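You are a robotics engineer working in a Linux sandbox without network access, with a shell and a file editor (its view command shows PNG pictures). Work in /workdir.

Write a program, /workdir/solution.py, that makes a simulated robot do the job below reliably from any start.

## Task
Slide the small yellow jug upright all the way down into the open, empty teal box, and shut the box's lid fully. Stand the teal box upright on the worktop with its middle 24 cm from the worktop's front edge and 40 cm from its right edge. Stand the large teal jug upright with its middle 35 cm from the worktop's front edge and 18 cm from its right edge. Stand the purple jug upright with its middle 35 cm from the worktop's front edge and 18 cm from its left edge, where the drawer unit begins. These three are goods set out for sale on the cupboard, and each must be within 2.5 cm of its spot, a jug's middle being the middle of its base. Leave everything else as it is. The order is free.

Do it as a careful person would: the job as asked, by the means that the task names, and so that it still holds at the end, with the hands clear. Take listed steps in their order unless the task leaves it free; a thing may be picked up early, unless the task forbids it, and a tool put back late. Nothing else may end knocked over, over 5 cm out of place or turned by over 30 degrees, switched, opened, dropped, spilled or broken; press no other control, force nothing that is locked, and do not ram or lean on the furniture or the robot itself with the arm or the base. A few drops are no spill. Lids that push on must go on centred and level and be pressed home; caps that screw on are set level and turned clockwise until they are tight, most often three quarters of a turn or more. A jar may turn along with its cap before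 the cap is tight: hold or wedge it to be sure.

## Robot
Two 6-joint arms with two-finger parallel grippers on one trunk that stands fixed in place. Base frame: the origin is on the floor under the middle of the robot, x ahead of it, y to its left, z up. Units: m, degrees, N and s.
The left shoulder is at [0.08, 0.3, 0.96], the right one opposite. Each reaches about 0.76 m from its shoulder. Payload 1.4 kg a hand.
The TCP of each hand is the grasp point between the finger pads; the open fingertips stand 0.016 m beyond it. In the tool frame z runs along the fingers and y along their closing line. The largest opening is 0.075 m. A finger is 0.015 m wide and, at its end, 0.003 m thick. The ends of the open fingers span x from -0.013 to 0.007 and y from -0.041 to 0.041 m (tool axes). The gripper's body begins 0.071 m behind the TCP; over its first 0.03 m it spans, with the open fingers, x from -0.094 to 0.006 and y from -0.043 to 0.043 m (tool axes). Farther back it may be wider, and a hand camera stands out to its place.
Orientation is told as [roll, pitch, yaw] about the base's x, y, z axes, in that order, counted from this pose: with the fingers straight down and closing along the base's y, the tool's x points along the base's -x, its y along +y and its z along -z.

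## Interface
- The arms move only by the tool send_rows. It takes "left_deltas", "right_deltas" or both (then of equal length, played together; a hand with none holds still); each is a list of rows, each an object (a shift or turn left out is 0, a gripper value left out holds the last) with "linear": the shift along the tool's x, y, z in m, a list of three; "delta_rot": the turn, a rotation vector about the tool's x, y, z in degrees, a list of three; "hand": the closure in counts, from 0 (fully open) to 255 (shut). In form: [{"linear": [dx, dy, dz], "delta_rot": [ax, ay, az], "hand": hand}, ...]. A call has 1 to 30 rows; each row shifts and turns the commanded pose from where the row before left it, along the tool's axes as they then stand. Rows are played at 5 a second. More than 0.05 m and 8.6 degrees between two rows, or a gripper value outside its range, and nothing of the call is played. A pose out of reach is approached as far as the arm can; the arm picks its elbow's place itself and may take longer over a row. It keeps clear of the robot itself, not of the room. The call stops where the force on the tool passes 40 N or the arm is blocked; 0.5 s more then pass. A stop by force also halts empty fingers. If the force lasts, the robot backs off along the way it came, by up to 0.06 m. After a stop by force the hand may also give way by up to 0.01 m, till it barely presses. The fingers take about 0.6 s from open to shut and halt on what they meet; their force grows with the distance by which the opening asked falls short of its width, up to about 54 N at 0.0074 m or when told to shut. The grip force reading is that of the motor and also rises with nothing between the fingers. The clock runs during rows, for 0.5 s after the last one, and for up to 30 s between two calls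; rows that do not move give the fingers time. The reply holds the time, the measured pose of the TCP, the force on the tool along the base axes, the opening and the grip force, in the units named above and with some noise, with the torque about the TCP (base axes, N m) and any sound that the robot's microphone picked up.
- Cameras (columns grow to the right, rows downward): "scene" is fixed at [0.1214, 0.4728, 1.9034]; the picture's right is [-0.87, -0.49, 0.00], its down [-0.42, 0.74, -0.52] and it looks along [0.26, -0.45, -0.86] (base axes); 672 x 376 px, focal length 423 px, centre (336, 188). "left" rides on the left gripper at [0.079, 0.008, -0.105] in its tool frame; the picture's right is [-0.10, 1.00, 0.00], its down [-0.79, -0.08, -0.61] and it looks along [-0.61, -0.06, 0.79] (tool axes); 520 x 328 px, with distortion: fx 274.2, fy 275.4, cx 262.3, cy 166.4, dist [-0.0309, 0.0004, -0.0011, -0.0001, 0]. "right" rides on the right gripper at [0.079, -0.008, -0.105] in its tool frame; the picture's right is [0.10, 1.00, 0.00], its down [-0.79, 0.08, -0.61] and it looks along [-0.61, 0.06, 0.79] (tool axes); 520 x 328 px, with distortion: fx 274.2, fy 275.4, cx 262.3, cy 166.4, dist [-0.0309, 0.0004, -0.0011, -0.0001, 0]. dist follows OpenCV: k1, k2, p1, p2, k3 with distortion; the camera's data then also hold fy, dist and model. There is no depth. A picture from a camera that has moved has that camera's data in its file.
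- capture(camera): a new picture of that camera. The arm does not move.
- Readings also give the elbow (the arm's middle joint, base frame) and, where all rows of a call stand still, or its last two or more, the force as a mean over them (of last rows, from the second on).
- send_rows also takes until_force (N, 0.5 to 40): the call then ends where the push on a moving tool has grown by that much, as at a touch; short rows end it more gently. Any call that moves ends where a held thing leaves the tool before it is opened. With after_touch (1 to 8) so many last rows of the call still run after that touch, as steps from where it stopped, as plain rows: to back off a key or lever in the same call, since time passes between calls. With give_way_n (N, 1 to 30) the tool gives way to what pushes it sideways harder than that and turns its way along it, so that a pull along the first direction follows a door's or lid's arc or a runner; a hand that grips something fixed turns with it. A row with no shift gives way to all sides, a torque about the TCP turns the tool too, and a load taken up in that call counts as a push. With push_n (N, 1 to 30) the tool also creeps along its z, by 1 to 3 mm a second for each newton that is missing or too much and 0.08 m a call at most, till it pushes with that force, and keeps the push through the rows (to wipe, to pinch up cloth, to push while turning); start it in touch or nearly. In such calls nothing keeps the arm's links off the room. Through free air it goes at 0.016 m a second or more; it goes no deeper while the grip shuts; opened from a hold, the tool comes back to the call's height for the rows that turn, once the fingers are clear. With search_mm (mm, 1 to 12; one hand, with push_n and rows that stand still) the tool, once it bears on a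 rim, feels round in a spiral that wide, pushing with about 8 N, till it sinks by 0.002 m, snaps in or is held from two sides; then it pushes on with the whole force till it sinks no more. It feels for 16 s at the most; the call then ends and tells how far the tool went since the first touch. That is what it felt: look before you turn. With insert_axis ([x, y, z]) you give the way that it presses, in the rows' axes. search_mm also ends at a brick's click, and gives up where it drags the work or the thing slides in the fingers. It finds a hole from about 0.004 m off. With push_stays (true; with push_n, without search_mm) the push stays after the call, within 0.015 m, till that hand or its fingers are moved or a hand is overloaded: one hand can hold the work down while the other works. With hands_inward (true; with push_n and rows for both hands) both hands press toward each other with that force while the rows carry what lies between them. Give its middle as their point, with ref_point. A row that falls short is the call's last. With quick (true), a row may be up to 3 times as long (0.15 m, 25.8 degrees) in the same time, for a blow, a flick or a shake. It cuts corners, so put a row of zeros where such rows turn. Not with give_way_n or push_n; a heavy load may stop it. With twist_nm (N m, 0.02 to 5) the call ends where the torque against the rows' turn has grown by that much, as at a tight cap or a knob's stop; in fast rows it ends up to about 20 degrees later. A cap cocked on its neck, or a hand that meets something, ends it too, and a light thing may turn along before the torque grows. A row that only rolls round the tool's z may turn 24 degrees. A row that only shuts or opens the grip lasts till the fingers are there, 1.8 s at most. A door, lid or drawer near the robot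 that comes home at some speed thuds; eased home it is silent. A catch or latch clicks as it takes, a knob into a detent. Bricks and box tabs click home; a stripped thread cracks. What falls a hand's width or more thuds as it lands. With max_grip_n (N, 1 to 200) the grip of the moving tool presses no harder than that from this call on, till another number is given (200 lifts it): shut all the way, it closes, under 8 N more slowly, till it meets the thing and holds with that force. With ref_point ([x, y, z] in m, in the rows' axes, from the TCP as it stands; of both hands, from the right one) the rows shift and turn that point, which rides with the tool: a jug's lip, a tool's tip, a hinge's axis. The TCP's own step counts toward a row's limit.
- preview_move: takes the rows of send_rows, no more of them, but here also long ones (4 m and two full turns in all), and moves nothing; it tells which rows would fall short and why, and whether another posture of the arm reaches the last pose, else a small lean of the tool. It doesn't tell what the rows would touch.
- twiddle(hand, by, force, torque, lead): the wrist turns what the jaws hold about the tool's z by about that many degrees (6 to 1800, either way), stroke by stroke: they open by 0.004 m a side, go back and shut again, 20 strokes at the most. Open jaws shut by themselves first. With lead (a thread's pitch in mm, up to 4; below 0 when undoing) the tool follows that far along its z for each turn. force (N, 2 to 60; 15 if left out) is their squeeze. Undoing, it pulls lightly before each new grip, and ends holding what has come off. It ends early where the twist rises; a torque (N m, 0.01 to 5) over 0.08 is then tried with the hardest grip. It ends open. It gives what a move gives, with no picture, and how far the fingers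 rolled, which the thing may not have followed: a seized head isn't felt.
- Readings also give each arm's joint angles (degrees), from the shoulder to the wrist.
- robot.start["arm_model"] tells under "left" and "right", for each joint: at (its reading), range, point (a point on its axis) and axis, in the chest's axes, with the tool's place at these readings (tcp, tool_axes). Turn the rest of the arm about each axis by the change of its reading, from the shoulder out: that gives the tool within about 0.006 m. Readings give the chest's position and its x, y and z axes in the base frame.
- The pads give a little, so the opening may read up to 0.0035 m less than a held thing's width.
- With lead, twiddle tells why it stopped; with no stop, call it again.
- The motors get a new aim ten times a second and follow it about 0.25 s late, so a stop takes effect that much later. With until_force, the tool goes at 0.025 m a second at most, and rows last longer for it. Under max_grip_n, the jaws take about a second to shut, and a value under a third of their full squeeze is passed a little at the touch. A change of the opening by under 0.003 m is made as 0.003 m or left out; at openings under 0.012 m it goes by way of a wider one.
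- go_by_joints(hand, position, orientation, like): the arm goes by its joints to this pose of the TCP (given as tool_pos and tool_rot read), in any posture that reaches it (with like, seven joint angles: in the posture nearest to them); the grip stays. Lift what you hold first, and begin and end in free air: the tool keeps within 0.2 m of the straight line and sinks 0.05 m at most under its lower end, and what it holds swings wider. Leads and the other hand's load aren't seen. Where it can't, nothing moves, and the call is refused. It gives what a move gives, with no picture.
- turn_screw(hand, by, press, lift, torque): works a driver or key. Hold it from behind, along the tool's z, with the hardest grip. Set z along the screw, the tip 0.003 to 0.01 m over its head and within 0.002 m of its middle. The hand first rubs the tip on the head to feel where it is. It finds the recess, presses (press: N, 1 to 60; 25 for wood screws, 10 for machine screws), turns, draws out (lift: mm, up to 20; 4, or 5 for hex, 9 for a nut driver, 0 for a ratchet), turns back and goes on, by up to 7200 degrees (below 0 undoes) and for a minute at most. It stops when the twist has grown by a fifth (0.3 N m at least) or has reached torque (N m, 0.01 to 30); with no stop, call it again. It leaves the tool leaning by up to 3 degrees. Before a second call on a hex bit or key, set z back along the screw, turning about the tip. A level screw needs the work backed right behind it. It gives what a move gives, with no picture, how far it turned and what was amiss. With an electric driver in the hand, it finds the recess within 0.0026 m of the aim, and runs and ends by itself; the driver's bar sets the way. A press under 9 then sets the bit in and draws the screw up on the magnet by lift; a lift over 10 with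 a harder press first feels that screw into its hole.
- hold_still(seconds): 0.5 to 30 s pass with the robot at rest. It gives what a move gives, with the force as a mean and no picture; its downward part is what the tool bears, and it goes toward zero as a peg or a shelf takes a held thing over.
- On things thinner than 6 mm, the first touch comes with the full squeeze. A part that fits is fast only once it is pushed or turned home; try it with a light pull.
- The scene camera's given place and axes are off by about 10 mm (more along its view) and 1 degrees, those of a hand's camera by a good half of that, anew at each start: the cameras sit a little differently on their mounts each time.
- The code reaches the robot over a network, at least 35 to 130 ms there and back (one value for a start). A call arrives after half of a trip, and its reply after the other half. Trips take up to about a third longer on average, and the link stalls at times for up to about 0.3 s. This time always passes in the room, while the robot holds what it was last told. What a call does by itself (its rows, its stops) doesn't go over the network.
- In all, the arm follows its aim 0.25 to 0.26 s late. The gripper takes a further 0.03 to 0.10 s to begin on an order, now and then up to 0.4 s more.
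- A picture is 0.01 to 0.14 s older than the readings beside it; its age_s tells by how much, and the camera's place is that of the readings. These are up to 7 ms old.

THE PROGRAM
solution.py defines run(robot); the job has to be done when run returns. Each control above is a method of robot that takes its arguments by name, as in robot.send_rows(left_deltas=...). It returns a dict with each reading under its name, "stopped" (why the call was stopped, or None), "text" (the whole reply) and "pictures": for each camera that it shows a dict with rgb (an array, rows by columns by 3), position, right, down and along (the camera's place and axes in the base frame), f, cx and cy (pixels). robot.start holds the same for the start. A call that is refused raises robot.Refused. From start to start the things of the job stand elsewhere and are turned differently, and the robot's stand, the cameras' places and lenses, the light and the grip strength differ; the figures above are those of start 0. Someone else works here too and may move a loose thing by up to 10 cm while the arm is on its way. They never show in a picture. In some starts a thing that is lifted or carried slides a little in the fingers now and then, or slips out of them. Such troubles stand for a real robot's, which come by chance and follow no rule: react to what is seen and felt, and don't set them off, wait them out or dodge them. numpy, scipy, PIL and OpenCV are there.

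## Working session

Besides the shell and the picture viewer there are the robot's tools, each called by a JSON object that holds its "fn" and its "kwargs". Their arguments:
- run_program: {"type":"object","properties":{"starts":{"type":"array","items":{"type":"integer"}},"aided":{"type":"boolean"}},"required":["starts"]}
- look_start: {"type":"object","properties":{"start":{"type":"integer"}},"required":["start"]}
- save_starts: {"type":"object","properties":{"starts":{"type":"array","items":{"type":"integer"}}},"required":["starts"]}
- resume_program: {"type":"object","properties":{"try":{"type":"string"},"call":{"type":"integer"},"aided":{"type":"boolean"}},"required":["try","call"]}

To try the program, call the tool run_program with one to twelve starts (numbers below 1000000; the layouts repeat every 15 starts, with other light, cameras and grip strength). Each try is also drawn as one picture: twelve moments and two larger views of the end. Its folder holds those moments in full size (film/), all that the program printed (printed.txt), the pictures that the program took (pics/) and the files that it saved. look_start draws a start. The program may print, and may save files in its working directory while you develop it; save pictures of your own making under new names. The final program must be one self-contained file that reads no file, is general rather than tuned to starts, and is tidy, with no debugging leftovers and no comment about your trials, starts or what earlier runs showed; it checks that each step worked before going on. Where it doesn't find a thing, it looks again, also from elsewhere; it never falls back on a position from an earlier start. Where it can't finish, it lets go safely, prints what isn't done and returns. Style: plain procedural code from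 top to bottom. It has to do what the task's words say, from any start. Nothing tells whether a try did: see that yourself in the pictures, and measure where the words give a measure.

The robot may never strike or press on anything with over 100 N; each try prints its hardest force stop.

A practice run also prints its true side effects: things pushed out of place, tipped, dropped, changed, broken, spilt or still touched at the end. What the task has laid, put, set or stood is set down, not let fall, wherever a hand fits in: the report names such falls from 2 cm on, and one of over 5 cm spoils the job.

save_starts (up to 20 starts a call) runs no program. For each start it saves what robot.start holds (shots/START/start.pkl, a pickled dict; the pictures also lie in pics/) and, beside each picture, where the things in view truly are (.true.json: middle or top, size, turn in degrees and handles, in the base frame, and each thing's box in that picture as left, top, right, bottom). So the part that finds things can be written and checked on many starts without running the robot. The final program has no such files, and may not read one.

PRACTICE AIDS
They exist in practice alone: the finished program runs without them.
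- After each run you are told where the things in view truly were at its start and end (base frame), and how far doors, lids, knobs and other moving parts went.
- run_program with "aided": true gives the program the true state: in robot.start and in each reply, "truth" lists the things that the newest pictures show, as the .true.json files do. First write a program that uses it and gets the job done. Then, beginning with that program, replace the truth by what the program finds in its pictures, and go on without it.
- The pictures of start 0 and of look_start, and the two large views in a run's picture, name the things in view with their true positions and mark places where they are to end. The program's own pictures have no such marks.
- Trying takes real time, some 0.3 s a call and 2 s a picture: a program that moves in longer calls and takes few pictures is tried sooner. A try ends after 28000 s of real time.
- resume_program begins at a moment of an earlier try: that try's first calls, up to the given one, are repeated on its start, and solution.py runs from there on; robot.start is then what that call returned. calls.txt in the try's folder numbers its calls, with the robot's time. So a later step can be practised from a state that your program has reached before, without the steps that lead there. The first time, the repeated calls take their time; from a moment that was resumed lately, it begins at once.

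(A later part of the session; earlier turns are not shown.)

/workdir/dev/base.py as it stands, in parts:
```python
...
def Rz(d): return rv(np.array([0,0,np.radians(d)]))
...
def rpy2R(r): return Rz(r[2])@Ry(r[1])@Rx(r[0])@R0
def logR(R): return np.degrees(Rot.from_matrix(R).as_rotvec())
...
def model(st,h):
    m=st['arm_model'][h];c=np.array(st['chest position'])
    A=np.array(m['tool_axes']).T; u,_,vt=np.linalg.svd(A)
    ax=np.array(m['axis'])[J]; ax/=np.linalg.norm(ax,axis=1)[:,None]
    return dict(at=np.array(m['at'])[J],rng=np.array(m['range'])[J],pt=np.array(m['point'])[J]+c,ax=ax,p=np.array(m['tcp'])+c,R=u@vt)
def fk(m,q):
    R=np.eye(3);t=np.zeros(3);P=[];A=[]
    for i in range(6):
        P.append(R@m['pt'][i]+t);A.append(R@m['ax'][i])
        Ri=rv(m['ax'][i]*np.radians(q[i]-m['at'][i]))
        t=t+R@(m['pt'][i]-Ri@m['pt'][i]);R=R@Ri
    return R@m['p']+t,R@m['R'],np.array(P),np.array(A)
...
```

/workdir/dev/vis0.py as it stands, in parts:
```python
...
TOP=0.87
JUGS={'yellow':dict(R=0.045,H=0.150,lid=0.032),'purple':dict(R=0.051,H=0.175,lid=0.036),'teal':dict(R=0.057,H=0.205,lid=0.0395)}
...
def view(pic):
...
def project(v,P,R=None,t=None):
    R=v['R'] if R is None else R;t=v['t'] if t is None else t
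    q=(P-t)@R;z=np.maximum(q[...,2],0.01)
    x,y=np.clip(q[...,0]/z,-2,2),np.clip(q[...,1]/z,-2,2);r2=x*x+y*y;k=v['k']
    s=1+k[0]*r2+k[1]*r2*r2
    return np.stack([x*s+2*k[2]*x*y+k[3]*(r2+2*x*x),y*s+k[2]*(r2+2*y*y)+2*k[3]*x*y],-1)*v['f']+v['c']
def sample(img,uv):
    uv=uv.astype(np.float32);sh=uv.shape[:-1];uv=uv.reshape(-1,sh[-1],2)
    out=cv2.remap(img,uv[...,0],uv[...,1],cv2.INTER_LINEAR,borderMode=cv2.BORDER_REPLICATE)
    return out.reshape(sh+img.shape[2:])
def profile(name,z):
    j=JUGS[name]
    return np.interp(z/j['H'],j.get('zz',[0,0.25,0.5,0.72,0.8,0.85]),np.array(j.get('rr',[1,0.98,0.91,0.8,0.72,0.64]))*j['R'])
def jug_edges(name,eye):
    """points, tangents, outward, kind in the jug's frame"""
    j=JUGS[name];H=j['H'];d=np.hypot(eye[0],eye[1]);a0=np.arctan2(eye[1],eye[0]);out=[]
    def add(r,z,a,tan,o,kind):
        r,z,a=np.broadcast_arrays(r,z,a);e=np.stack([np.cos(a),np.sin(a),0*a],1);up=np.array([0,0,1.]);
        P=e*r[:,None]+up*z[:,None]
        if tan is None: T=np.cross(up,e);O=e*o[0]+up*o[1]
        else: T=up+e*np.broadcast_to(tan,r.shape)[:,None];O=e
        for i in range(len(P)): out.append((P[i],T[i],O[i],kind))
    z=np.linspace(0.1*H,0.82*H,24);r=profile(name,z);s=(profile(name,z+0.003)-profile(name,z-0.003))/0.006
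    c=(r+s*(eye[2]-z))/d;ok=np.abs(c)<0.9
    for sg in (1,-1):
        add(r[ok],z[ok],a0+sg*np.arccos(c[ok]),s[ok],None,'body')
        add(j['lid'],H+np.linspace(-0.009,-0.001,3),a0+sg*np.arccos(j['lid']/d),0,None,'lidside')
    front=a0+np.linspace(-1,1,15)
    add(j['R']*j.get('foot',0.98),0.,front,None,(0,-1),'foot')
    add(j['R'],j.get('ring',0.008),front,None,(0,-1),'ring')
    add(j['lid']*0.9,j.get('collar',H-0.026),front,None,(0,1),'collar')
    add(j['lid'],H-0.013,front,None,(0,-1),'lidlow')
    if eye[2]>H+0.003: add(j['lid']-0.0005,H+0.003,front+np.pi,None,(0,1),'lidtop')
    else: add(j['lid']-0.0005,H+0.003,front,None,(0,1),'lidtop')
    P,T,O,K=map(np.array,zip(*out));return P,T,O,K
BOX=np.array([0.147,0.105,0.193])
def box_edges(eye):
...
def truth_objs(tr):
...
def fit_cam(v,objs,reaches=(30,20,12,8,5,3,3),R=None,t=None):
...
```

View /workdir/z.png

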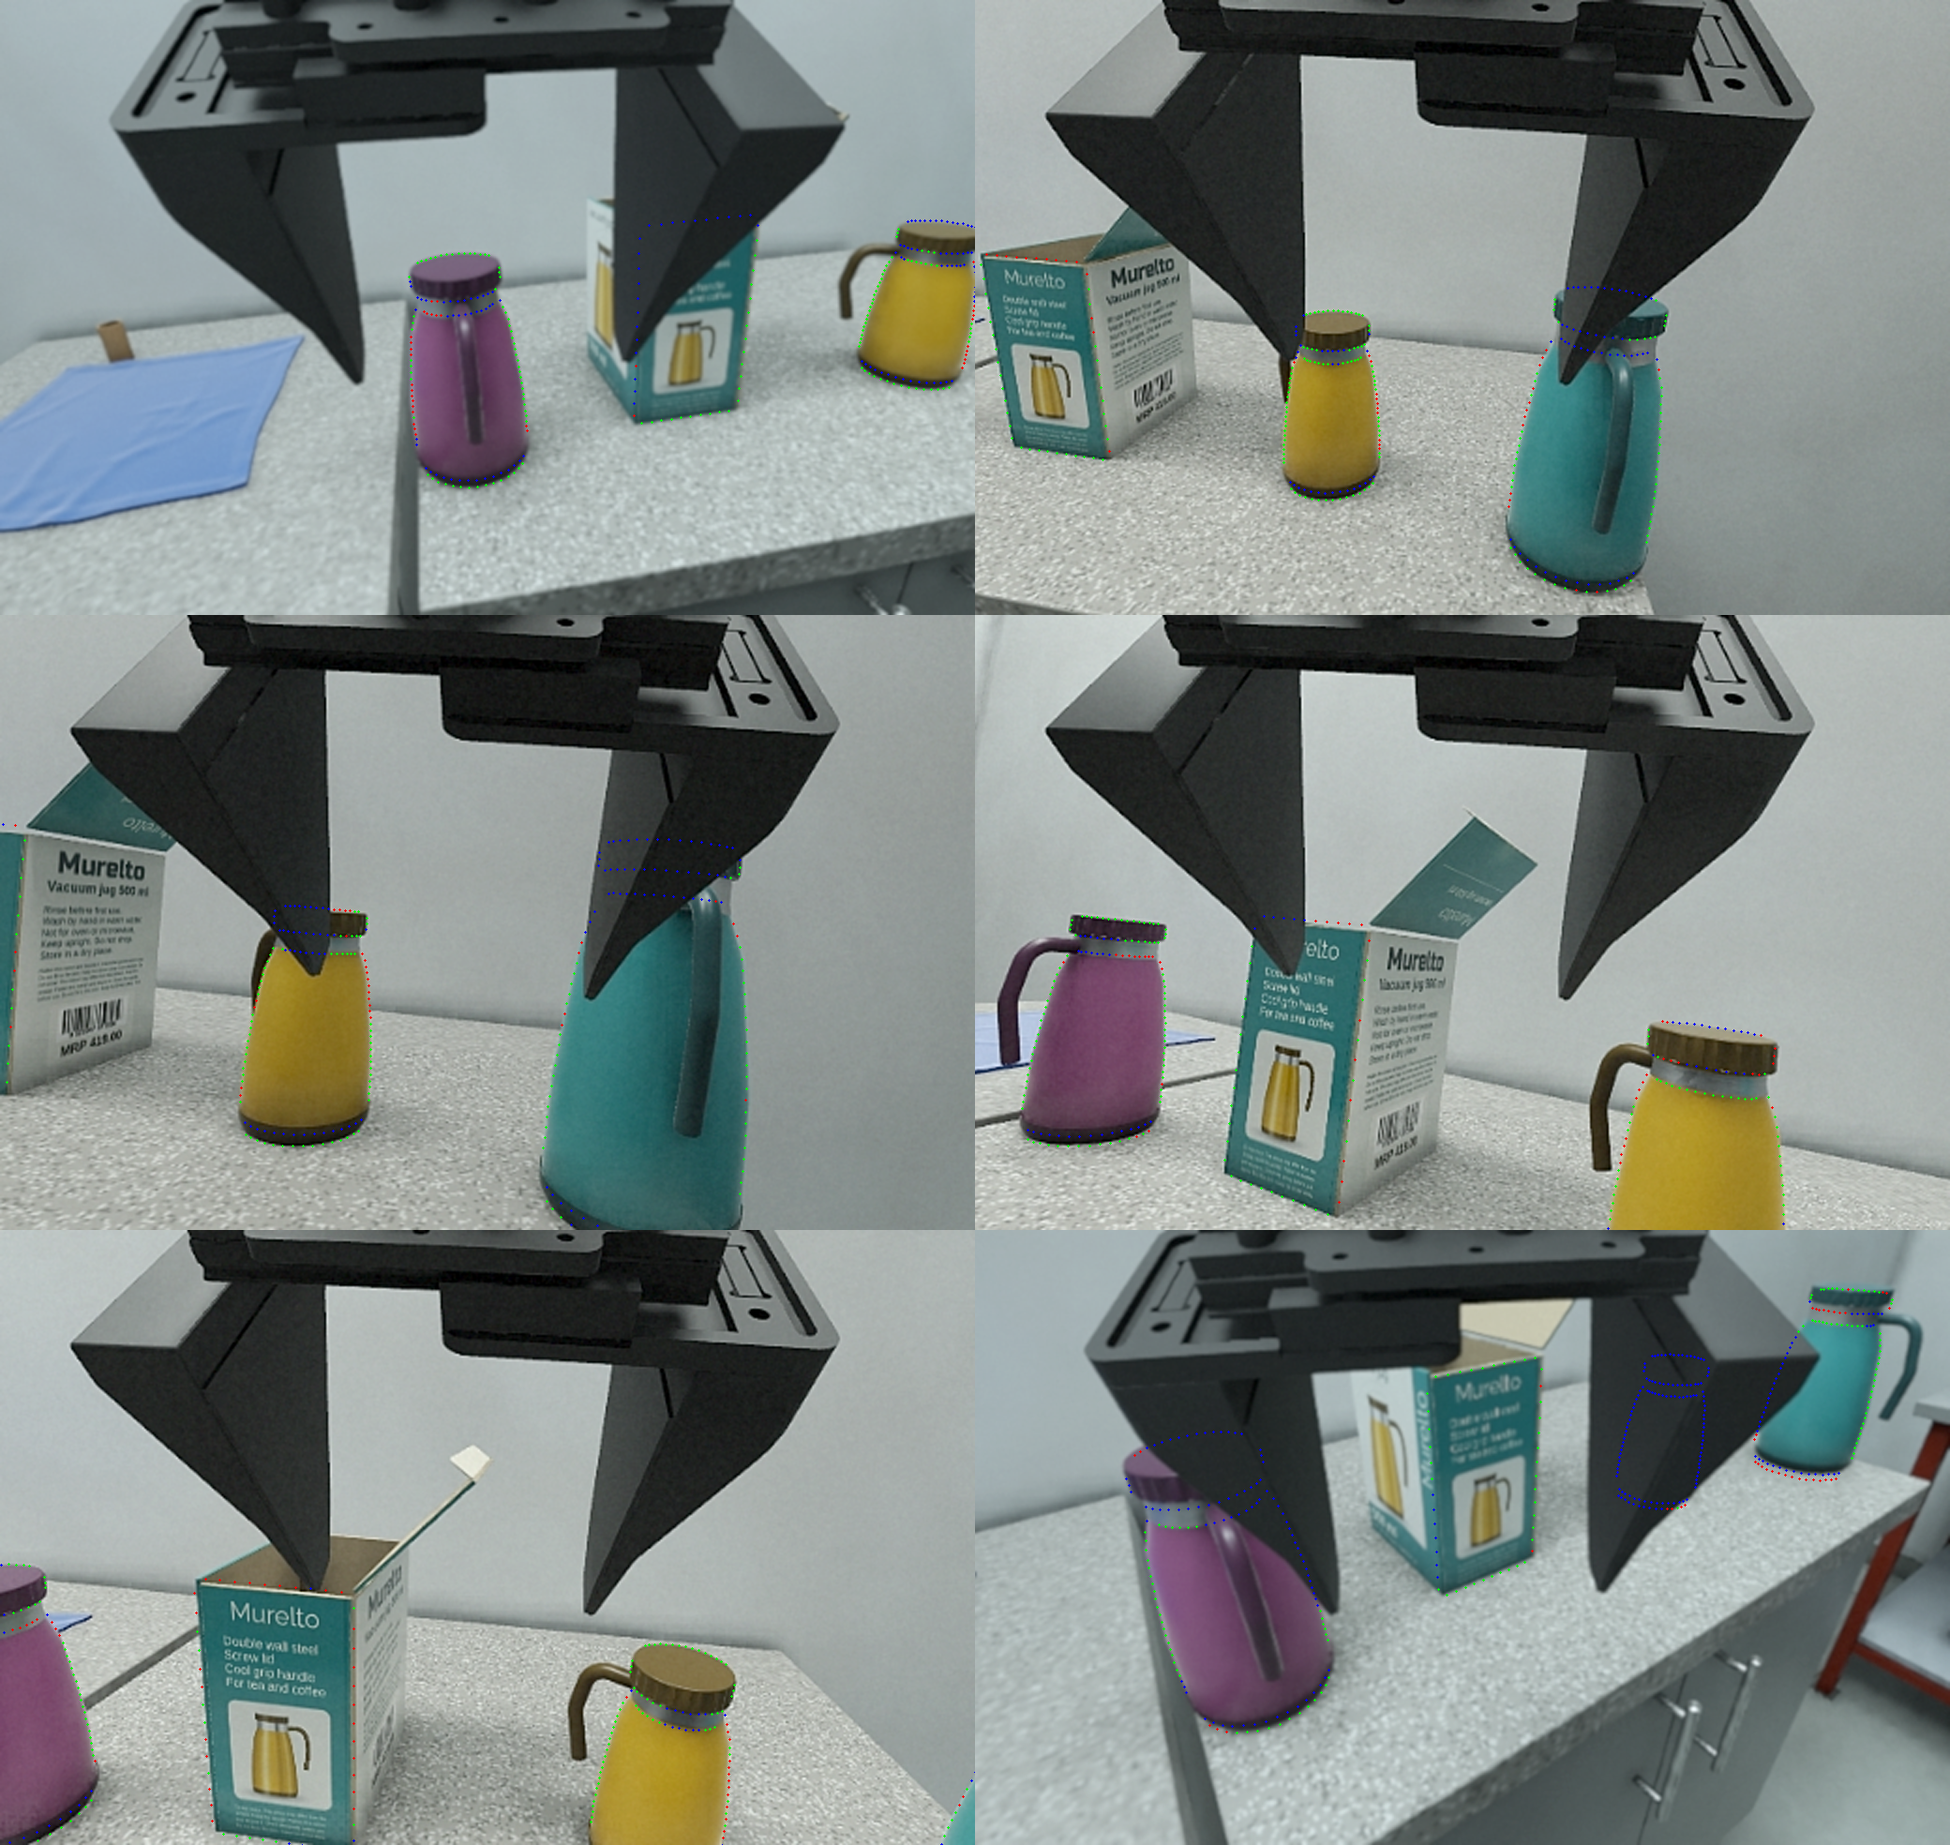

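```bash
cd /workdir/dev; cat > t2.py <<'E'
from vis0 import *
import vis0
ZZ=np.array([0.05,0.15,0.25,0.35,0.45,0.55,0.65,0.72,0.78,0.82,0.85])
for n,j in JUGS.items(): 
    j['rr']=profile(n,ZZ*j['H'])/j['R']; j['zz']=ZZ; j['collar']=j['H']*0.84
data=[]
for run in ('004_start2','004_start10','003_start5'):
    s=int(run.split('start')[1])
    objs=truth_objs(json.load(open(f'../shots/{s}/pics/000_scene.true.json'))['things'])
    for i,(tag,cam,r,last) in enumerate(pickle.load(open(f'../runs/{run}/log.pkl','rb'))):
        if cam=='scene' or (s==5 and i>9): continue
        v=view(r['pictures'][cam]);R,t,d=fit_cam(v,objs)
        if (d['ok']&(np.abs(d['r'])<1.5)).sum()>100: 
            for k in ('sat','hue','card','any','rgb'): del v[k]
            data.append([v,objs,R,t])
print(len(data))
for it in range(6):
    rows=[]
    for D in data:
        v,objs,R,t=D;R,t,d=fit_cam(v,objs,(5,3,3),R,t);D[2:]=R,t
        dep=(d['P']-t)@R[:,2]
        for i in np.flatnonzero(d['ok']&(np.abs(d['r'])<3)):
            rows.append((d['who'][i],d['K'][i],d['P'][i,2]-TOP,-d['r'][i]*dep[i]/v['f'][0]))
    who,K,z,e=map(np.array,zip(*rows))
    for n,j in JUGS.items():
        m=(who==n)&(K=='body')
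        for k,zz in enumerate(ZZ):
            mm=m&(np.abs(z/j['H']-zz)<0.04)
            if mm.sum()>10: j['rr'][k]+=np.median(e[mm])/j['R']
        j['rr'][0]=j['rr'][1]
        j['collar']+=np.median(e[(who==n)&(K=='collar')])
    BOX[2]+=np.median(e[K=='boxtop'])
    if it in(0,5):
      for w in set(who):
        print(w,{str(k):(round(1000*np.median(e[(who==w)&(K==k)]),1).item(),round(1000*np.std(e[(who==w)&(K==k)]),1).item()) for k in set(K[who==w])})
for n,j in JUGS.items(): print(n,j['rr'].round(3),j['collar'],j['collar']/j['H'])
print(BOX)
E
python3 t2.py
```

```text
65
purple {'lidlow': (-0.7, 0.8), 'body': (-0.4, 1.1), 'lidside': (0.4, 0.7), 'foot': (-0.5, 0.8), 'collar': (-0.5, 0.6), 'lidtop': (0.2, 0.6)}
teal {'lidlow': (-0.7, 1.0), 'body': (-0.9, 1.1), 'lidside': (0.7, 1.1), 'foot': (-0.2, 0.9), 'collar': (-0.4, 0.7), 'lidtop': (0.1, 2.3)}
yellow {'lidlow': (-0.7, 0.8), 'body': (-0.7, 1.0), 'lidside': (0.7, 0.9), 'foot': (-0.6, 1.0), 'collar': (-0.3, 0.7), 'lidtop': (0.1, 0.8)}
box {'boxside': (-0.4, 1.3), 'boxtop': (-3.0, 1.5), 'boxfoot': (-0.1, 0.7)}
purple {'lidlow': (-0.5, 0.8), 'body': (-0.0, 0.8), 'lidside': (0.2, 0.6), 'foot': (-0.5, 0.7), 'collar': (-0.1, 0.5), 'lidtop': (-0.2, 0.7)}
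teal {'lidlow': (-0.1, 0.9), 'body': (0.0, 0.8), 'lidside': (0.4, 0.4), 'foot': (-0.4, 0.7), 'collar': (-0.0, 0.5), 'lidtop': (-0.4, 2.5)}
yellow {'lidlow': (-0.3, 0.7), 'body': (0.0, 0.7), 'lidside': (0.5, 0.8), 'foot': (-0.6, 0.6), 'collar': (-0.1, 0.4), 'lidtop': (-0.3, 0.9)}
box {'boxside': (-0.4, 1.2), 'boxtop': (-0.1, 0.4), 'boxfoot': (-0.0, 0.5)}
yellow [0.957 0.957 0.956 0.944 0.901 0.859 0.818 0.779 0.693 0.643 0.663] 0.12508136944075063 0.8338757962716709
purple [0.964 0.964 0.963 0.956 0.912 0.864 0.821 0.782 0.705 0.647 0.585] 0.1459445761026617 0.8339690063009241
teal [0.963 0.963 0.959 0.947 0.901 0.857 0.813 0.772 0.695 0.647 0.598] 0.1711008017593845 0.8346380573628512
[0.147  0.105  0.1886]
```

```bash
cd /workdir/dev; python3 - <<'E'
import re
s=open('vis0.py').read()
s=s.replace("j.get('zz',[0,0.25,0.5,0.72,0.8,0.85])","[0,0.32,0.7,0.74,0.79,0.834]").replace("j.get('rr',[1,0.98,0.91,0.8,0.72,0.64])","[0.962,0.962,0.797,0.76,0.68,0.63]")
s=s.replace("j.get('collar',H-0.026)","0.834*H").replace("0.105,0.193]","0.105,0.1886]").replace("j.get('foot',0.98)","0.97")
open('vis0.py','w').write(s)
E
cat > t3.py <<'E'
from vis0 import *
from scipy.optimize import least_squares
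for run in ('004_start2','004_start10','003_start5'):
  s=int(run.split('start')[1])
  st=pickle.load(open(f'../shots/{s}/start.pkl','rb'))
  objs=truth_objs(json.load(open(f'../shots/{s}/pics/000_scene.true.json'))['things'])
  log=pickle.load(open(f'../runs/{run}/log.pkl','rb'))
  if s==5: continue
  for h in ('left','right'):
    m=model(st,h);D=[]
    for tag,cam,r,last in log:
        if cam!=h: continue
        v=view(r['pictures'][cam]);R,t,d=fit_cam(v,objs)
        if (d['ok']&(np.abs(d['r'])<1.5)).sum()<100: continue
        q=np.array(last[h+'_joint angles'])[J];p,Rt=np.array(last[h+'_tool_pos']),rpy2R(last[h+'_tool_rot'])
        _,_,P,A=fk(m,q);dR=R@v['R'].T
        D.append((q,p,Rt,P,A,np.radians(logR(dR)),t+dR@(p-v['t'])-p,d['sd']))
    def design(q,p,Rt,P,A,sag):
        M=np.zeros((6,12));M[:3,:6]=A.T;M[3:,:6]=np.cross(A,p-P).T;M[:3,6:9]=Rt;M[3:,9:12]=Rt
        if sag:
            masses=[((P[1]+P[2])/2,1.2,1),((P[2]+P[3])/2,0.9,2),(P[4],0.5,3),(p-Rt@[0.04,0,0.11],0.7,5)]
            tq=np.array([sum(A[j]@np.cross(c-P[j],[0,0,-9.8*w]) for c,w,l in masses if l>=j) for j in range(6)])
            M=np.hstack([M,(M[:,:6]*tq)[:,1:5]])
        return M
    for sag in (0,1):
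        W=np.array([1/0.003]*3+[1/0.0015]*3)
        M=np.vstack([design(*d[:5],sag)*W[:,None] for d in D]);y=np.concatenate([np.r_[d[5],d[6]]*W for d in D])
        pr=1/np.array([0.04]*6+[0.01]*3+[0.005]*3+[0.01]*4*sag)
        x=np.linalg.solve(M.T@M+np.diag(pr**2),M.T@y);res=(y-M@x).reshape(-1,6)/W
        print(s,h,len(D),'q',np.degrees(x[:6]).round(1),'mount',np.degrees(x[6:9]).round(1),(x[9:12]*1000).round(1),'sag',np.degrees(x[12:]).round(2),'rms',np.degrees(res[:,:3].std(0)).round(2),(res[:,3:].std(0)*1000).round(1))
E
python3 t3.py
```

```text
2 left 16 q [-1.3  0.5  0.8  2.8  0.3 -3.2] mount [ 0.5 -0.2  0.3] [-5.4 -3.2 -6.3] sag [] rms [0.24 0.22 0.43] [2.3 2.4 2.1]
2 left 16 q [-1.3  0.3  1.   3.   0.3 -3.2] mount [ 0.5 -0.6  0.3] [-7.5 -3.1 -6. ] sag [0.03 0.01 0.15 2.68] rms [0.2  0.18 0.31] [2.3 2.4 2.1]
2 right 13 q [ 0.2  0.1 -0.5 -0.8 -0.4 -1.3] mount [ 0.6 -0.7 -0. ] [  2.9  -7.  -10.1] sag [] rms [0.42 0.21 0.24] [1.  2.1 1.5]
2 right 13 q [ 0.4 -0.7 -0.6 -1.1 -0.2 -1.1] mount [ 0.5 -0.5  0. ] [ 1.9 -7.5 -9.3] sag [ 0.12  0.11  0.12 -0.46] rms [0.37 0.24 0.26] [1.  1.9 1.1]
10 left 17 q [-0.7 -0.3  1.5 -0.1 -0.7  3.6] mount [ 1.1  0.1 -0.1] [-6.8 -8.9 -3.6] sag [] rms [0.33 0.25 0.44] [2.  2.  2.5]
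10 left 17 q [-0.7 -0.8  1.8 -0.1 -0.7  3.6] mount [ 1.1 -0.1 -0.1] [-8.6 -8.9 -3.6] sag [ 0.08 -0.    0.1   1.55] rms [0.29 0.27 0.39] [2.1 2.  2.2]
10 right 16 q [-0.2  0.7 -0.2  2.7  2.1  0.4] mount [-0.6  0.2 -0. ] [-4.2  8.3 -0.1] sag [] rms [0.21 0.15 0.35] [1.9 2.3 1.5]
10 right 16 q [-0.2  0.6 -0.6  2.8  2.2  0.4] mount [-0.6  0.1 -0. ] [-4.7  8.3  0.3] sag [0.02 0.09 0.09 0.91] rms [0.2  0.16 0.33] [1.9 2.3 1.5]
```

```bash
cd /workdir/dev; cat >> vis0.py <<'E'
FRONT=[.315,.365,.365,.365,.365,.315,.415,.365,.365,.365,.365,.365,.365,.415,.415]
MID=[-.05,0,-.05,-.05,-.1,-.1,-.1,-.05,0,-.1,0,-.1,-.15,-.05,-.05]
E
cat > t4.py <<'E'
from vis0 import *
ims=[]
for s in (0,5,8,10,13,14):
    st=pickle.load(open(f'../shots/{s}/start.pkl','rb'))
    objs=truth_objs(json.load(open(f'../shots/{s}/pics/000_scene.true.json'))['things'])
    v=view(st['pictures']['scene']);R,t,d=fit_cam(v,objs,(12,8,5,3,3))
    print(s,logR(R@v['R'].T).round(2),(t-v['t'])*1000)
    f,m=FRONT[s],MID[s]
    # rectified top view, 2 mm a pixel
    X,Y=np.meshgrid(f+0.64-np.arange(360)*0.002,m+0.48-np.arange(480)*0.002,indexing='ij')
    uv=project(v,np.stack([X,Y,X*0+TOP],-1),R,t)
    im=sample(v['rgb'][:,:,::-1].copy(),uv);im=(255*(im/255.)**0.75).astype(np.uint8)
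    for y in range(40,441,25): im[320,y]=im[320-283,y]=(0,0,255)
    for x in range(40,321,20): im[x,40]=im[x,440]=(0,0,255)
    ims.append(cv2.resize(im,None,fx=1.3,fy=1.3,interpolation=cv2.INTER_LINEAR))
cv2.imwrite('../z.png',np.vstack([np.hstack(ims[:3]),np.hstack(ims[3:])]))
E
python3 t4.py
```

```text
0 [ 0.11  0.27 -0.19] [-3.427  -1.308  20.1633]
5 [ 0.42 -0.19  0.67] [-7.0074 -2.8344  7.402 ]
8 [-0.44  0.65 -0.58] [  1.6328  14.2127 -13.9243]
10 [ 0.38  0.31 -0.82] [ 0.8703 15.8811  6.2841]
13 [-0.55  0.14 -0.49] [6.6245 4.6902 0.0801]
14 [-0.07  0.19  0.22] [ 2.0897 -9.2242 13.5021]
```

View /workdir/z.png

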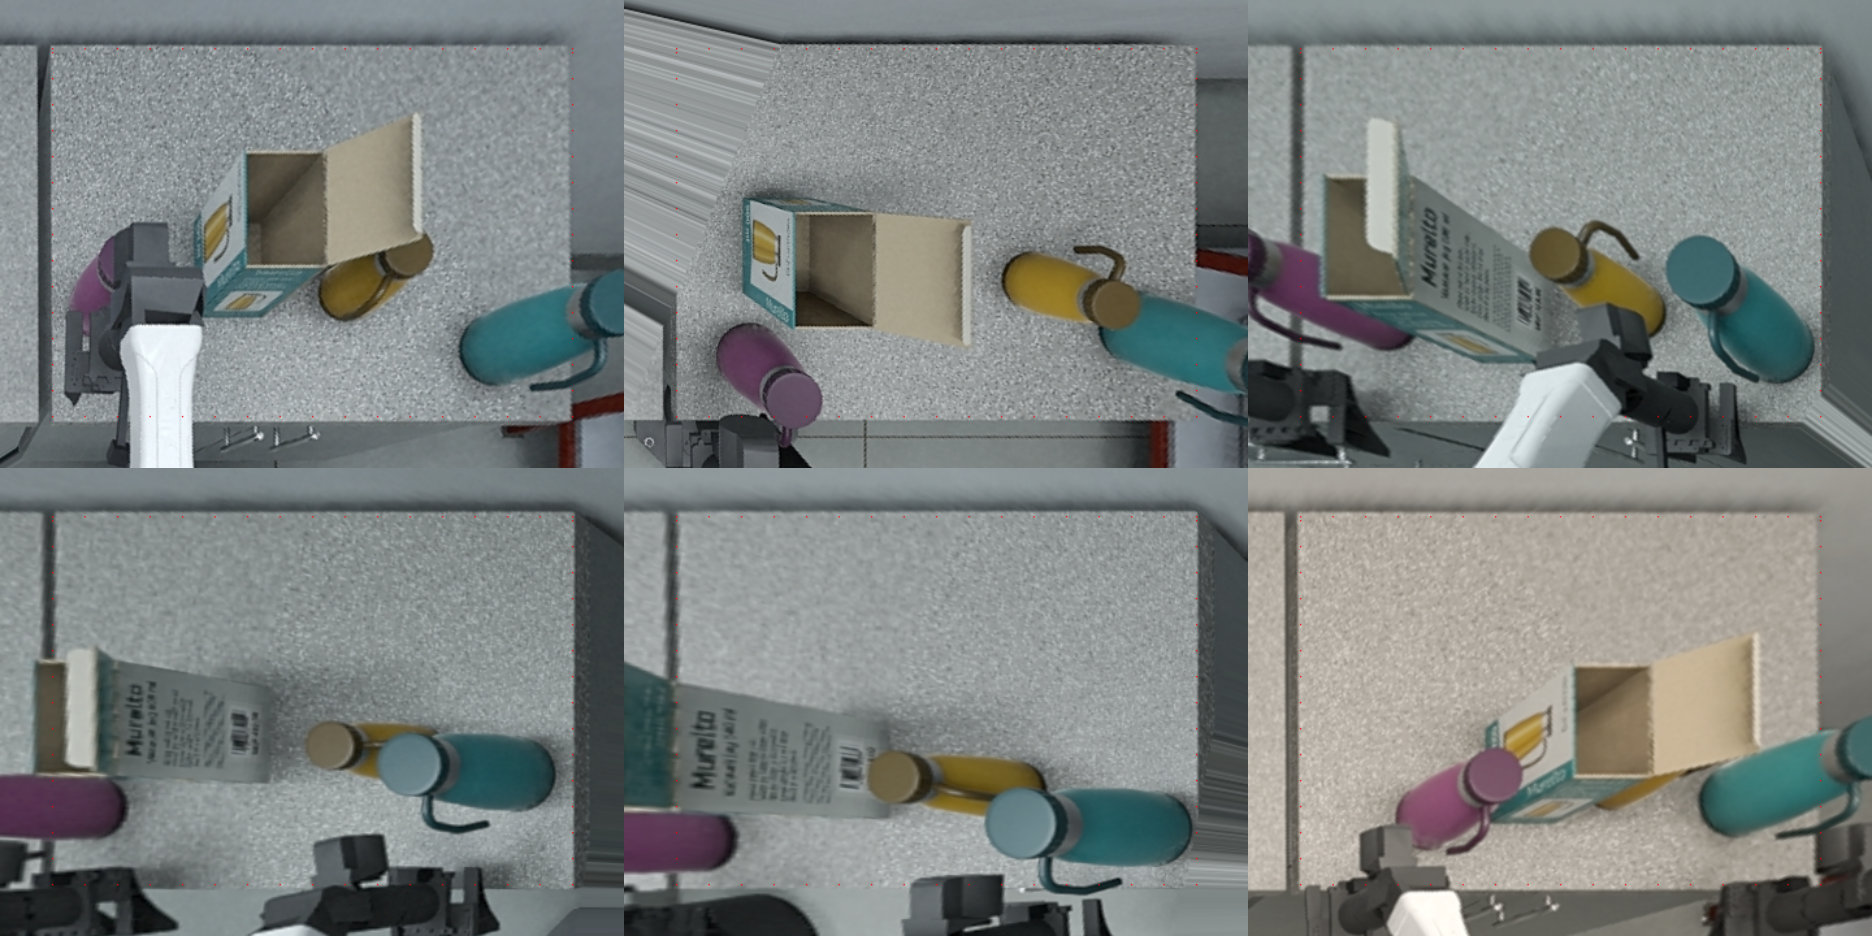

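{"fn": "save_starts", "kwargs": {"starts": [15,16,17,18,19,20,21,22,23,24,25,26,27,28,29,30,31,32,33,34]}}

```text
shots/15: start.pkl, pics/000_scene.true.json, pics/000_right.true.json, pics/000_left.true.json
shots/16: start.pkl, pics/000_scene.true.json, pics/000_right.true.json, pics/000_left.true.json
shots/17: start.pkl, pics/000_scene.true.json, pics/000_right.true.json, pics/000_left.true.json
shots/18: start.pkl, pics/000_scene.true.json, pics/000_right.true.json, pics/000_left.true.json
shots/19: start.pkl, pics/000_scene.true.json, pics/000_right.true.json, pics/000_left.true.json
shots/20: start.pkl, pics/000_scene.true.json, pics/000_right.true.json, pics/000_left.true.json
shots/21: start.pkl, pics/000_scene.true.json, pics/000_right.true.json, pics/000_left.true.json
shots/22: start.pkl, pics/000_scene.true.json, pics/000_right.true.json, pics/000_left.true.json
shots/23: start.pkl, pics/000_scene.true.json, pics/000_right.true.json, pics/000_left.true.json
shots/24: start.pkl, pics/000_scene.true.json, pics/000_right.true.json, pics/000_left.true.json
shots/25: start.pkl, pics/000_scene.true.json, pics/000_right.true.json, pics/000_left.true.json
shots/26: start.pkl, pics/000_scene.true.json, pics/000_right.true.json, pics/000_left.true.json
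shots/27: start.pkl, pics/000_scene.true.json, pics/000_right.true.json, pics/000_left.true.json
shots/28: start.pkl, pics/000_scene.true.json, pics/000_right.true.json, pics/000_left.true.json
shots/29: start.pkl, pics/000_scene.true.json, pics/000_right.true.json, pics/000_left.true.json
shots/30: start.pkl, pics/000_scene.true.json, pics/000_right.true.json, pics/000_left.true.json
shots/31: start.pkl, pics/000_scene.true.json, pics/000_right.true.json, pics/000_left.true.json
shots/32: start.pkl, pics/000_scene.true.json, pics/000_right.true.json, pics/000_left.true.json
shots/33: start.pkl, pics/000_scene.true.json, pics/000_right.true.json, pics/000_left.true.json
shots/34: start.pkl, pics/000_scene.true.json, pics/000_right.true.json, pics/000_left.true.json
```

{"fn": "save_starts", "kwargs": {"starts": [35,36,37,38,39,40,41,42,43,44,45,46,47,48,49,50,51,52,53,54]}}

```text
shots/35: start.pkl, pics/000_scene.true.json, pics/000_right.true.json, pics/000_left.true.json
shots/36: start.pkl, pics/000_scene.true.json, pics/000_right.true.json, pics/000_left.true.json
shots/37: start.pkl, pics/000_scene.true.json, pics/000_right.true.json, pics/000_left.true.json
shots/38: start.pkl, pics/000_scene.true.json, pics/000_right.true.json, pics/000_left.true.json
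shots/39: start.pkl, pics/000_scene.true.json, pics/000_right.true.json, pics/000_left.true.json
shots/40: start.pkl, pics/000_scene.true.json, pics/000_right.true.json, pics/000_left.true.json
shots/41: start.pkl, pics/000_scene.true.json, pics/000_right.true.json, pics/000_left.true.json
shots/42: start.pkl, pics/000_scene.true.json, pics/000_right.true.json, pics/000_left.true.json
shots/43: start.pkl, pics/000_scene.true.json, pics/000_right.true.json, pics/000_left.true.json
shots/44: start.pkl, pics/000_scene.true.json, pics/000_right.true.json, pics/000_left.true.json
shots/45: start.pkl, pics/000_scene.true.json, pics/000_right.true.json, pics/000_left.true.json
shots/46: start.pkl, pics/000_scene.true.json, pics/000_right.true.json, pics/000_left.true.json
shots/47: start.pkl, pics/000_scene.true.json, pics/000_right.true.json, pics/000_left.true.json
shots/48: start.pkl, pics/000_scene.true.json, pics/000_right.true.json, pics/000_left.true.json
shots/49: start.pkl, pics/000_scene.true.json, pics/000_right.true.json, pics/000_left.true.json
shots/50: start.pkl, pics/000_scene.true.json, pics/000_right.true.json, pics/000_left.true.json
shots/51: start.pkl, pics/000_scene.true.json, pics/000_right.true.json, pics/000_left.true.json
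shots/52: start.pkl, pics/000_scene.true.json, pics/000_right.true.json, pics/000_left.true.json
shots/53: start.pkl, pics/000_scene.true.json, pics/000_right.true.json, pics/000_left.true.json
shots/54: start.pkl, pics/000_scene.true.json, pics/000_right.true.json, pics/000_left.true.json
```

```bash
cd /workdir/dev; cat > t5.py <<'E'
from vis0 import *
import glob
out=[];ims=[]
for s in range(55):
    st=pickle.load(open(f'../shots/{s}/start.pkl','rb'))
    for h in ('left','right'):
        v=view(st['pictures'][h]);p,Rt=np.array(st[h+'_tool_pos']),rpy2R(st[h+'_tool_rot'])
        if s in(0,1,17): print(s,h,v['f'],v['c'],v['k'],Rt.T@(v['t']-p),(Rt.T@v['R'])[:,2])
        if s<12:
            uv=project(v,p+np.array([[0.0,-0.039,0.016],[0.0,0.039,0.016]])@Rt.T)
            im=cv2.resize((255*(v['rgb'][90:190,150:370,::-1]/255.)**0.7).astype(np.uint8),None,fx=2,fy=2,interpolation=cv2.INTER_CUBIC)
            for u in uv: cv2.circle(im,(int((u[0]-150)*2),int((u[1]-90)*2)),2,(0,0,255),-1)
            ims.append(im)
    if s>=15 and s<20:
        print(s,[(o['name'][:9],o['centre'][:2],o.get('yaw')) for o in json.load(open(f'../shots/{s}/pics/000_scene.true.json'))['things'] if o['name'].endswith(('jug','box'))],st['pictures']['scene']['position'])
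cv2.imwrite('../z.png',np.vstack([np.hstack(ims[i:i+4]) for i in range(0,24,4)]))
E
python3 t5.py
```

```text
0 left [274.2 275.4] [261.8 165.9] [-0.0309  0.0004 -0.0011 -0.0001  0.    ] [ 0.0803  0.0073 -0.1054] [-0.6083 -0.0601  0.7914]
0 right [274.2 275.4] [261.8 165.9] [-0.0309  0.0004 -0.0011 -0.0001  0.    ] [ 0.0791 -0.0079 -0.1041] [-0.6083  0.0602  0.7914]
1 left [274.2 275.4] [261.8 165.9] [-0.0309  0.0004 -0.0011 -0.0001  0.    ] [ 0.0779  0.0076 -0.1052] [-0.6089 -0.0593  0.7911]
1 right [274.2 275.4] [261.8 165.9] [-0.0309  0.0004 -0.0011 -0.0001  0.    ] [ 0.0795 -0.0076 -0.1038] [-0.6086  0.0595  0.7912]
15 [('small vac', [0.49, -0.094], 151.0), ('small jug', [0.541, 0.079], -180.0), ('large vac', [0.401, -0.329], -180.0), ('medium va', [0.467, 0.274], -180.0)] [-0.13    0.6273  2.1227]
16 [('small vac', [0.585, 0.03], -33.0), ('small jug', [0.624, 0.188], -180.0), ('large vac', [0.514, -0.27], -180.0), ('medium va', [0.515, 0.32], -180.0)] [ 0.6434 -0.9829  2.0647]
17 left [274.2 275.4] [261.8 165.9] [-0.0309  0.0004 -0.0011 -0.0001  0.    ] [ 0.0783  0.0085 -0.1051] [-0.61   -0.0586  0.7903]
17 right [274.2 275.4] [261.8 165.9] [-0.0309  0.0004 -0.0011 -0.0001  0.    ] [ 0.0792 -0.0077 -0.1038] [-0.6102  0.0607  0.7899]
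17 [('small vac', [0.552, -0.159], 60.0), ('small jug', [0.589, 0.091], -180.0), ('large vac', [0.474, -0.399], -180.0), ('medium va', [0.495, 0.299], -180.0)] [0.1427 0.5058 1.8577]
18 [('small vac', [0.525, -0.003], 107.0), ('small jug', [0.535, 0.15], -180.0), ('large vac', [0.452, -0.278], -180.0), ('medium va', [0.453, 0.304], -180.0)] [0.1054 0.4153 1.9426]
19 [('small vac', [0.563, -0.234], 2.0), ('small jug', [0.595, -0.031], -180.0), ('large vac', [0.483, -0.457], -180.0), ('medium va', [0.461, 0.248], -180.0)] [ 0.5914 -0.8958  1.7565]
```

View /workdir/z.png

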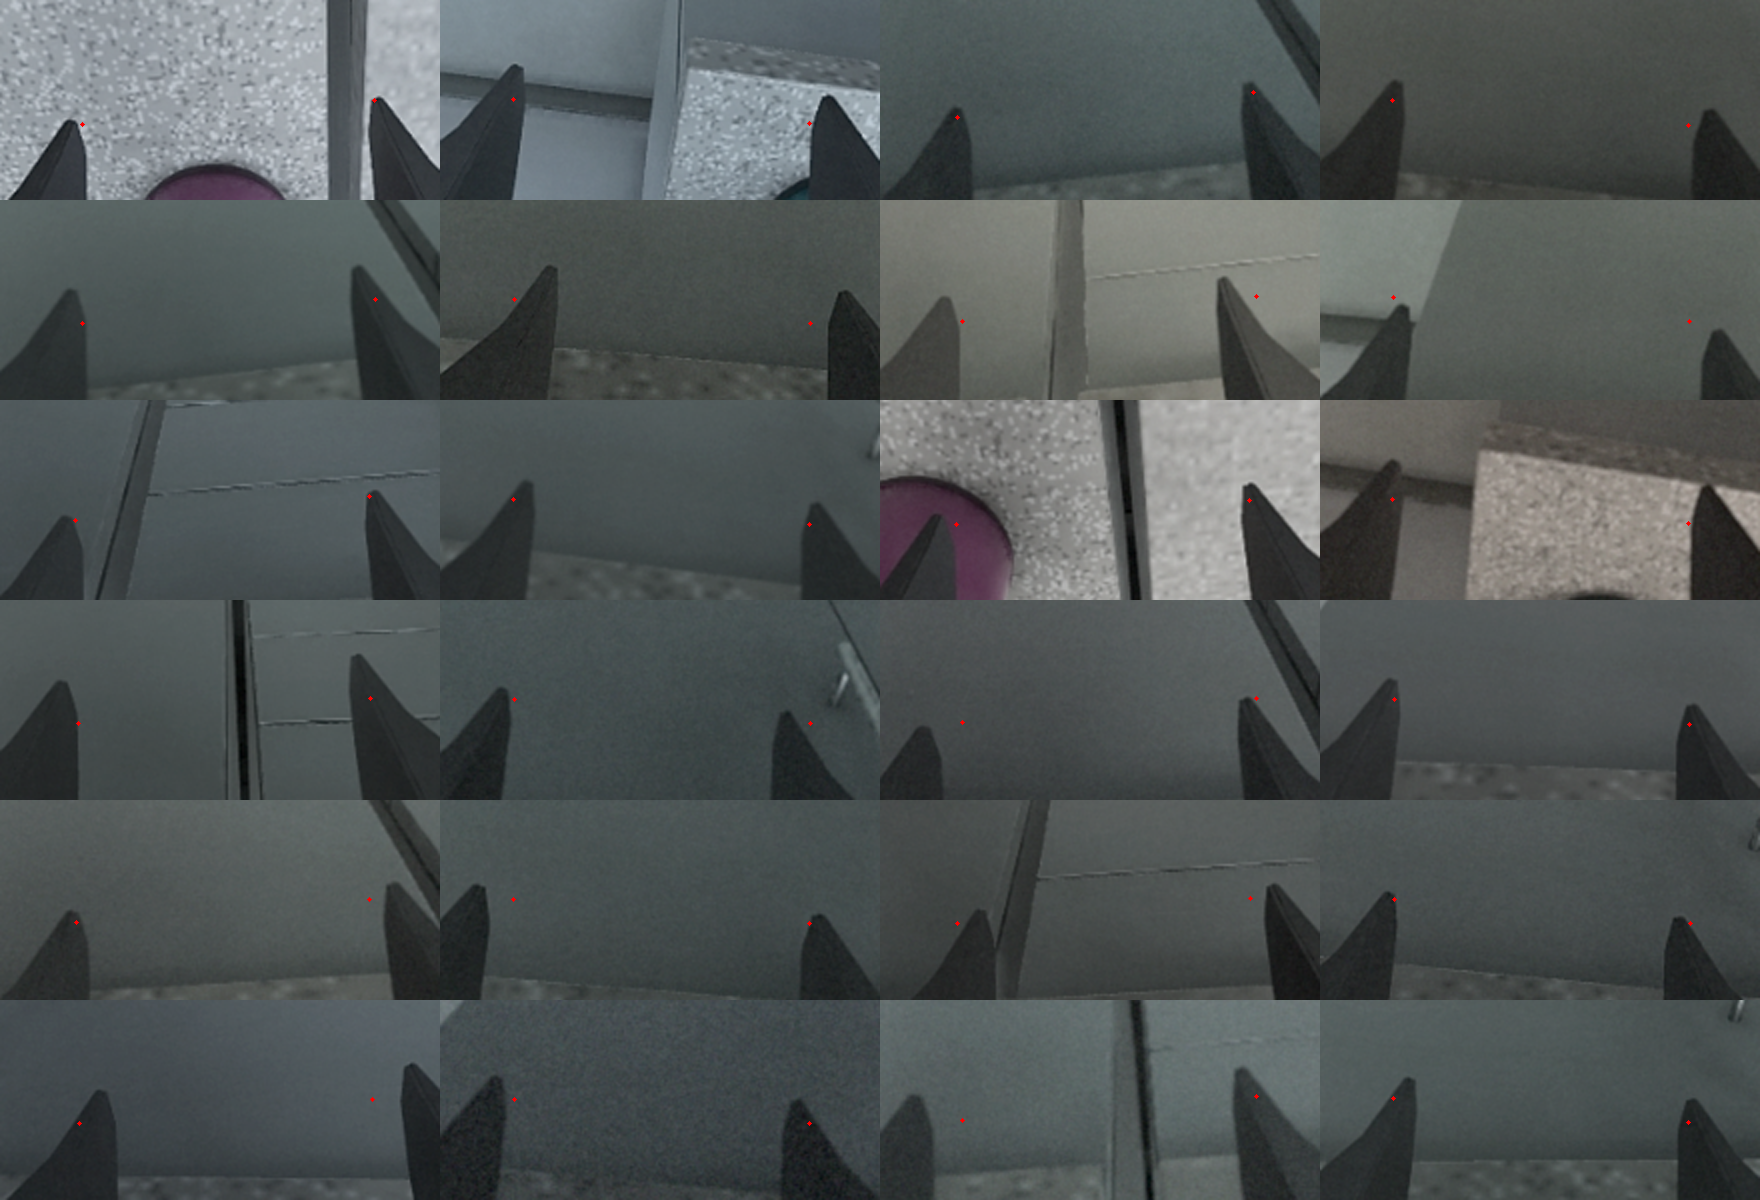

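```bash
cd /workdir/dev; cat > t6.py <<'E'
from vis0 import *
ims=[]
def rect(v,R,t,o,u,w,nu,nw,res=0.0005):
    A,B=np.meshgrid(np.arange(nu)*res,(nw-1-np.arange(nw))*res)
    im=sample(v['rgb'][:,:,::-1].copy(),project(v,o+A[...,None]*u+B[...,None]*w,R,t));im=(255*(im/255.)**0.7).astype(np.uint8)
    im=cv2.resize(im,None,fx=2,fy=2)
    for k in range(0,nu*2,40): im[::4,k]=(0,0,255) if k%200==0 else (0,0,0)
    for k in range(0,nw*2,40): im[nw*2-1-k,::4]=(0,0,255) if k%200==0 else (0,0,0)
    return im
for run,idx,name in (('004_start2',9,'yellow'),('004_start10',12,'purple'),('003_start5',6,'teal'),('004_start2',10,'box')):
    s=int(run.split('start')[1])
    objs=truth_objs(json.load(open(f'../shots/{s}/pics/000_scene.true.json'))['things'])
    log=pickle.load(open(f'../runs/{run}/log.pkl','rb'))
    if s==5: print([(i,l[1]) for i,l in enumerate(log)])
    if name=='purple': log=pickle.load(open(f'../runs/004_start2/log.pkl','rb'));idx=9;objs=truth_objs(json.load(open(f'../shots/2/pics/000_scene.true.json'))['things'])
    if name=='teal': log=pickle.load(open(f'../runs/004_start2/log.pkl','rb'));idx=33;objs=truth_objs(json.load(open(f'../shots/2/pics/000_scene.true.json'))['things'])
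    tag,cam,r,last=log[idx];v=view(r['pictures'][cam]);R,t,d=fit_cam(v,objs);p,y=objs[name]
    if name=='box': ims.append(rect(v,R,t,p+[-0.0735,-0.04,0.1],np.array([0,-1,0]),np.array([0,0,1]),220,430))
    else: ims.append(rect(v,R,t,p,Rz(y)[:,0],np.array([0,0,1]),220,430))
    q=last[cam+'_tool_pos'];print(rpy2R(last[cam+'_tool_rot']).T@(v['t']-q))
cv2.imwrite('../z.png',np.hstack(ims))
E
python3 t6.py
```

```text
[ 0.0799 -0.0081 -0.1041]
[ 0.0799 -0.0081 -0.1041]
[(0, 'right'), (1, 'left'), (2, 'right'), (3, 'right'), (4, 'right'), (5, 'right'), (6, 'right'), (7, 'right'), (8, 'scene'), (9, 'right'), (10, 'left'), (11, 'left'), (12, 'left'), (13, 'scene')]
[ 0.0786  0.0071 -0.1046]
[ 0.0793 -0.0077 -0.1043]
```

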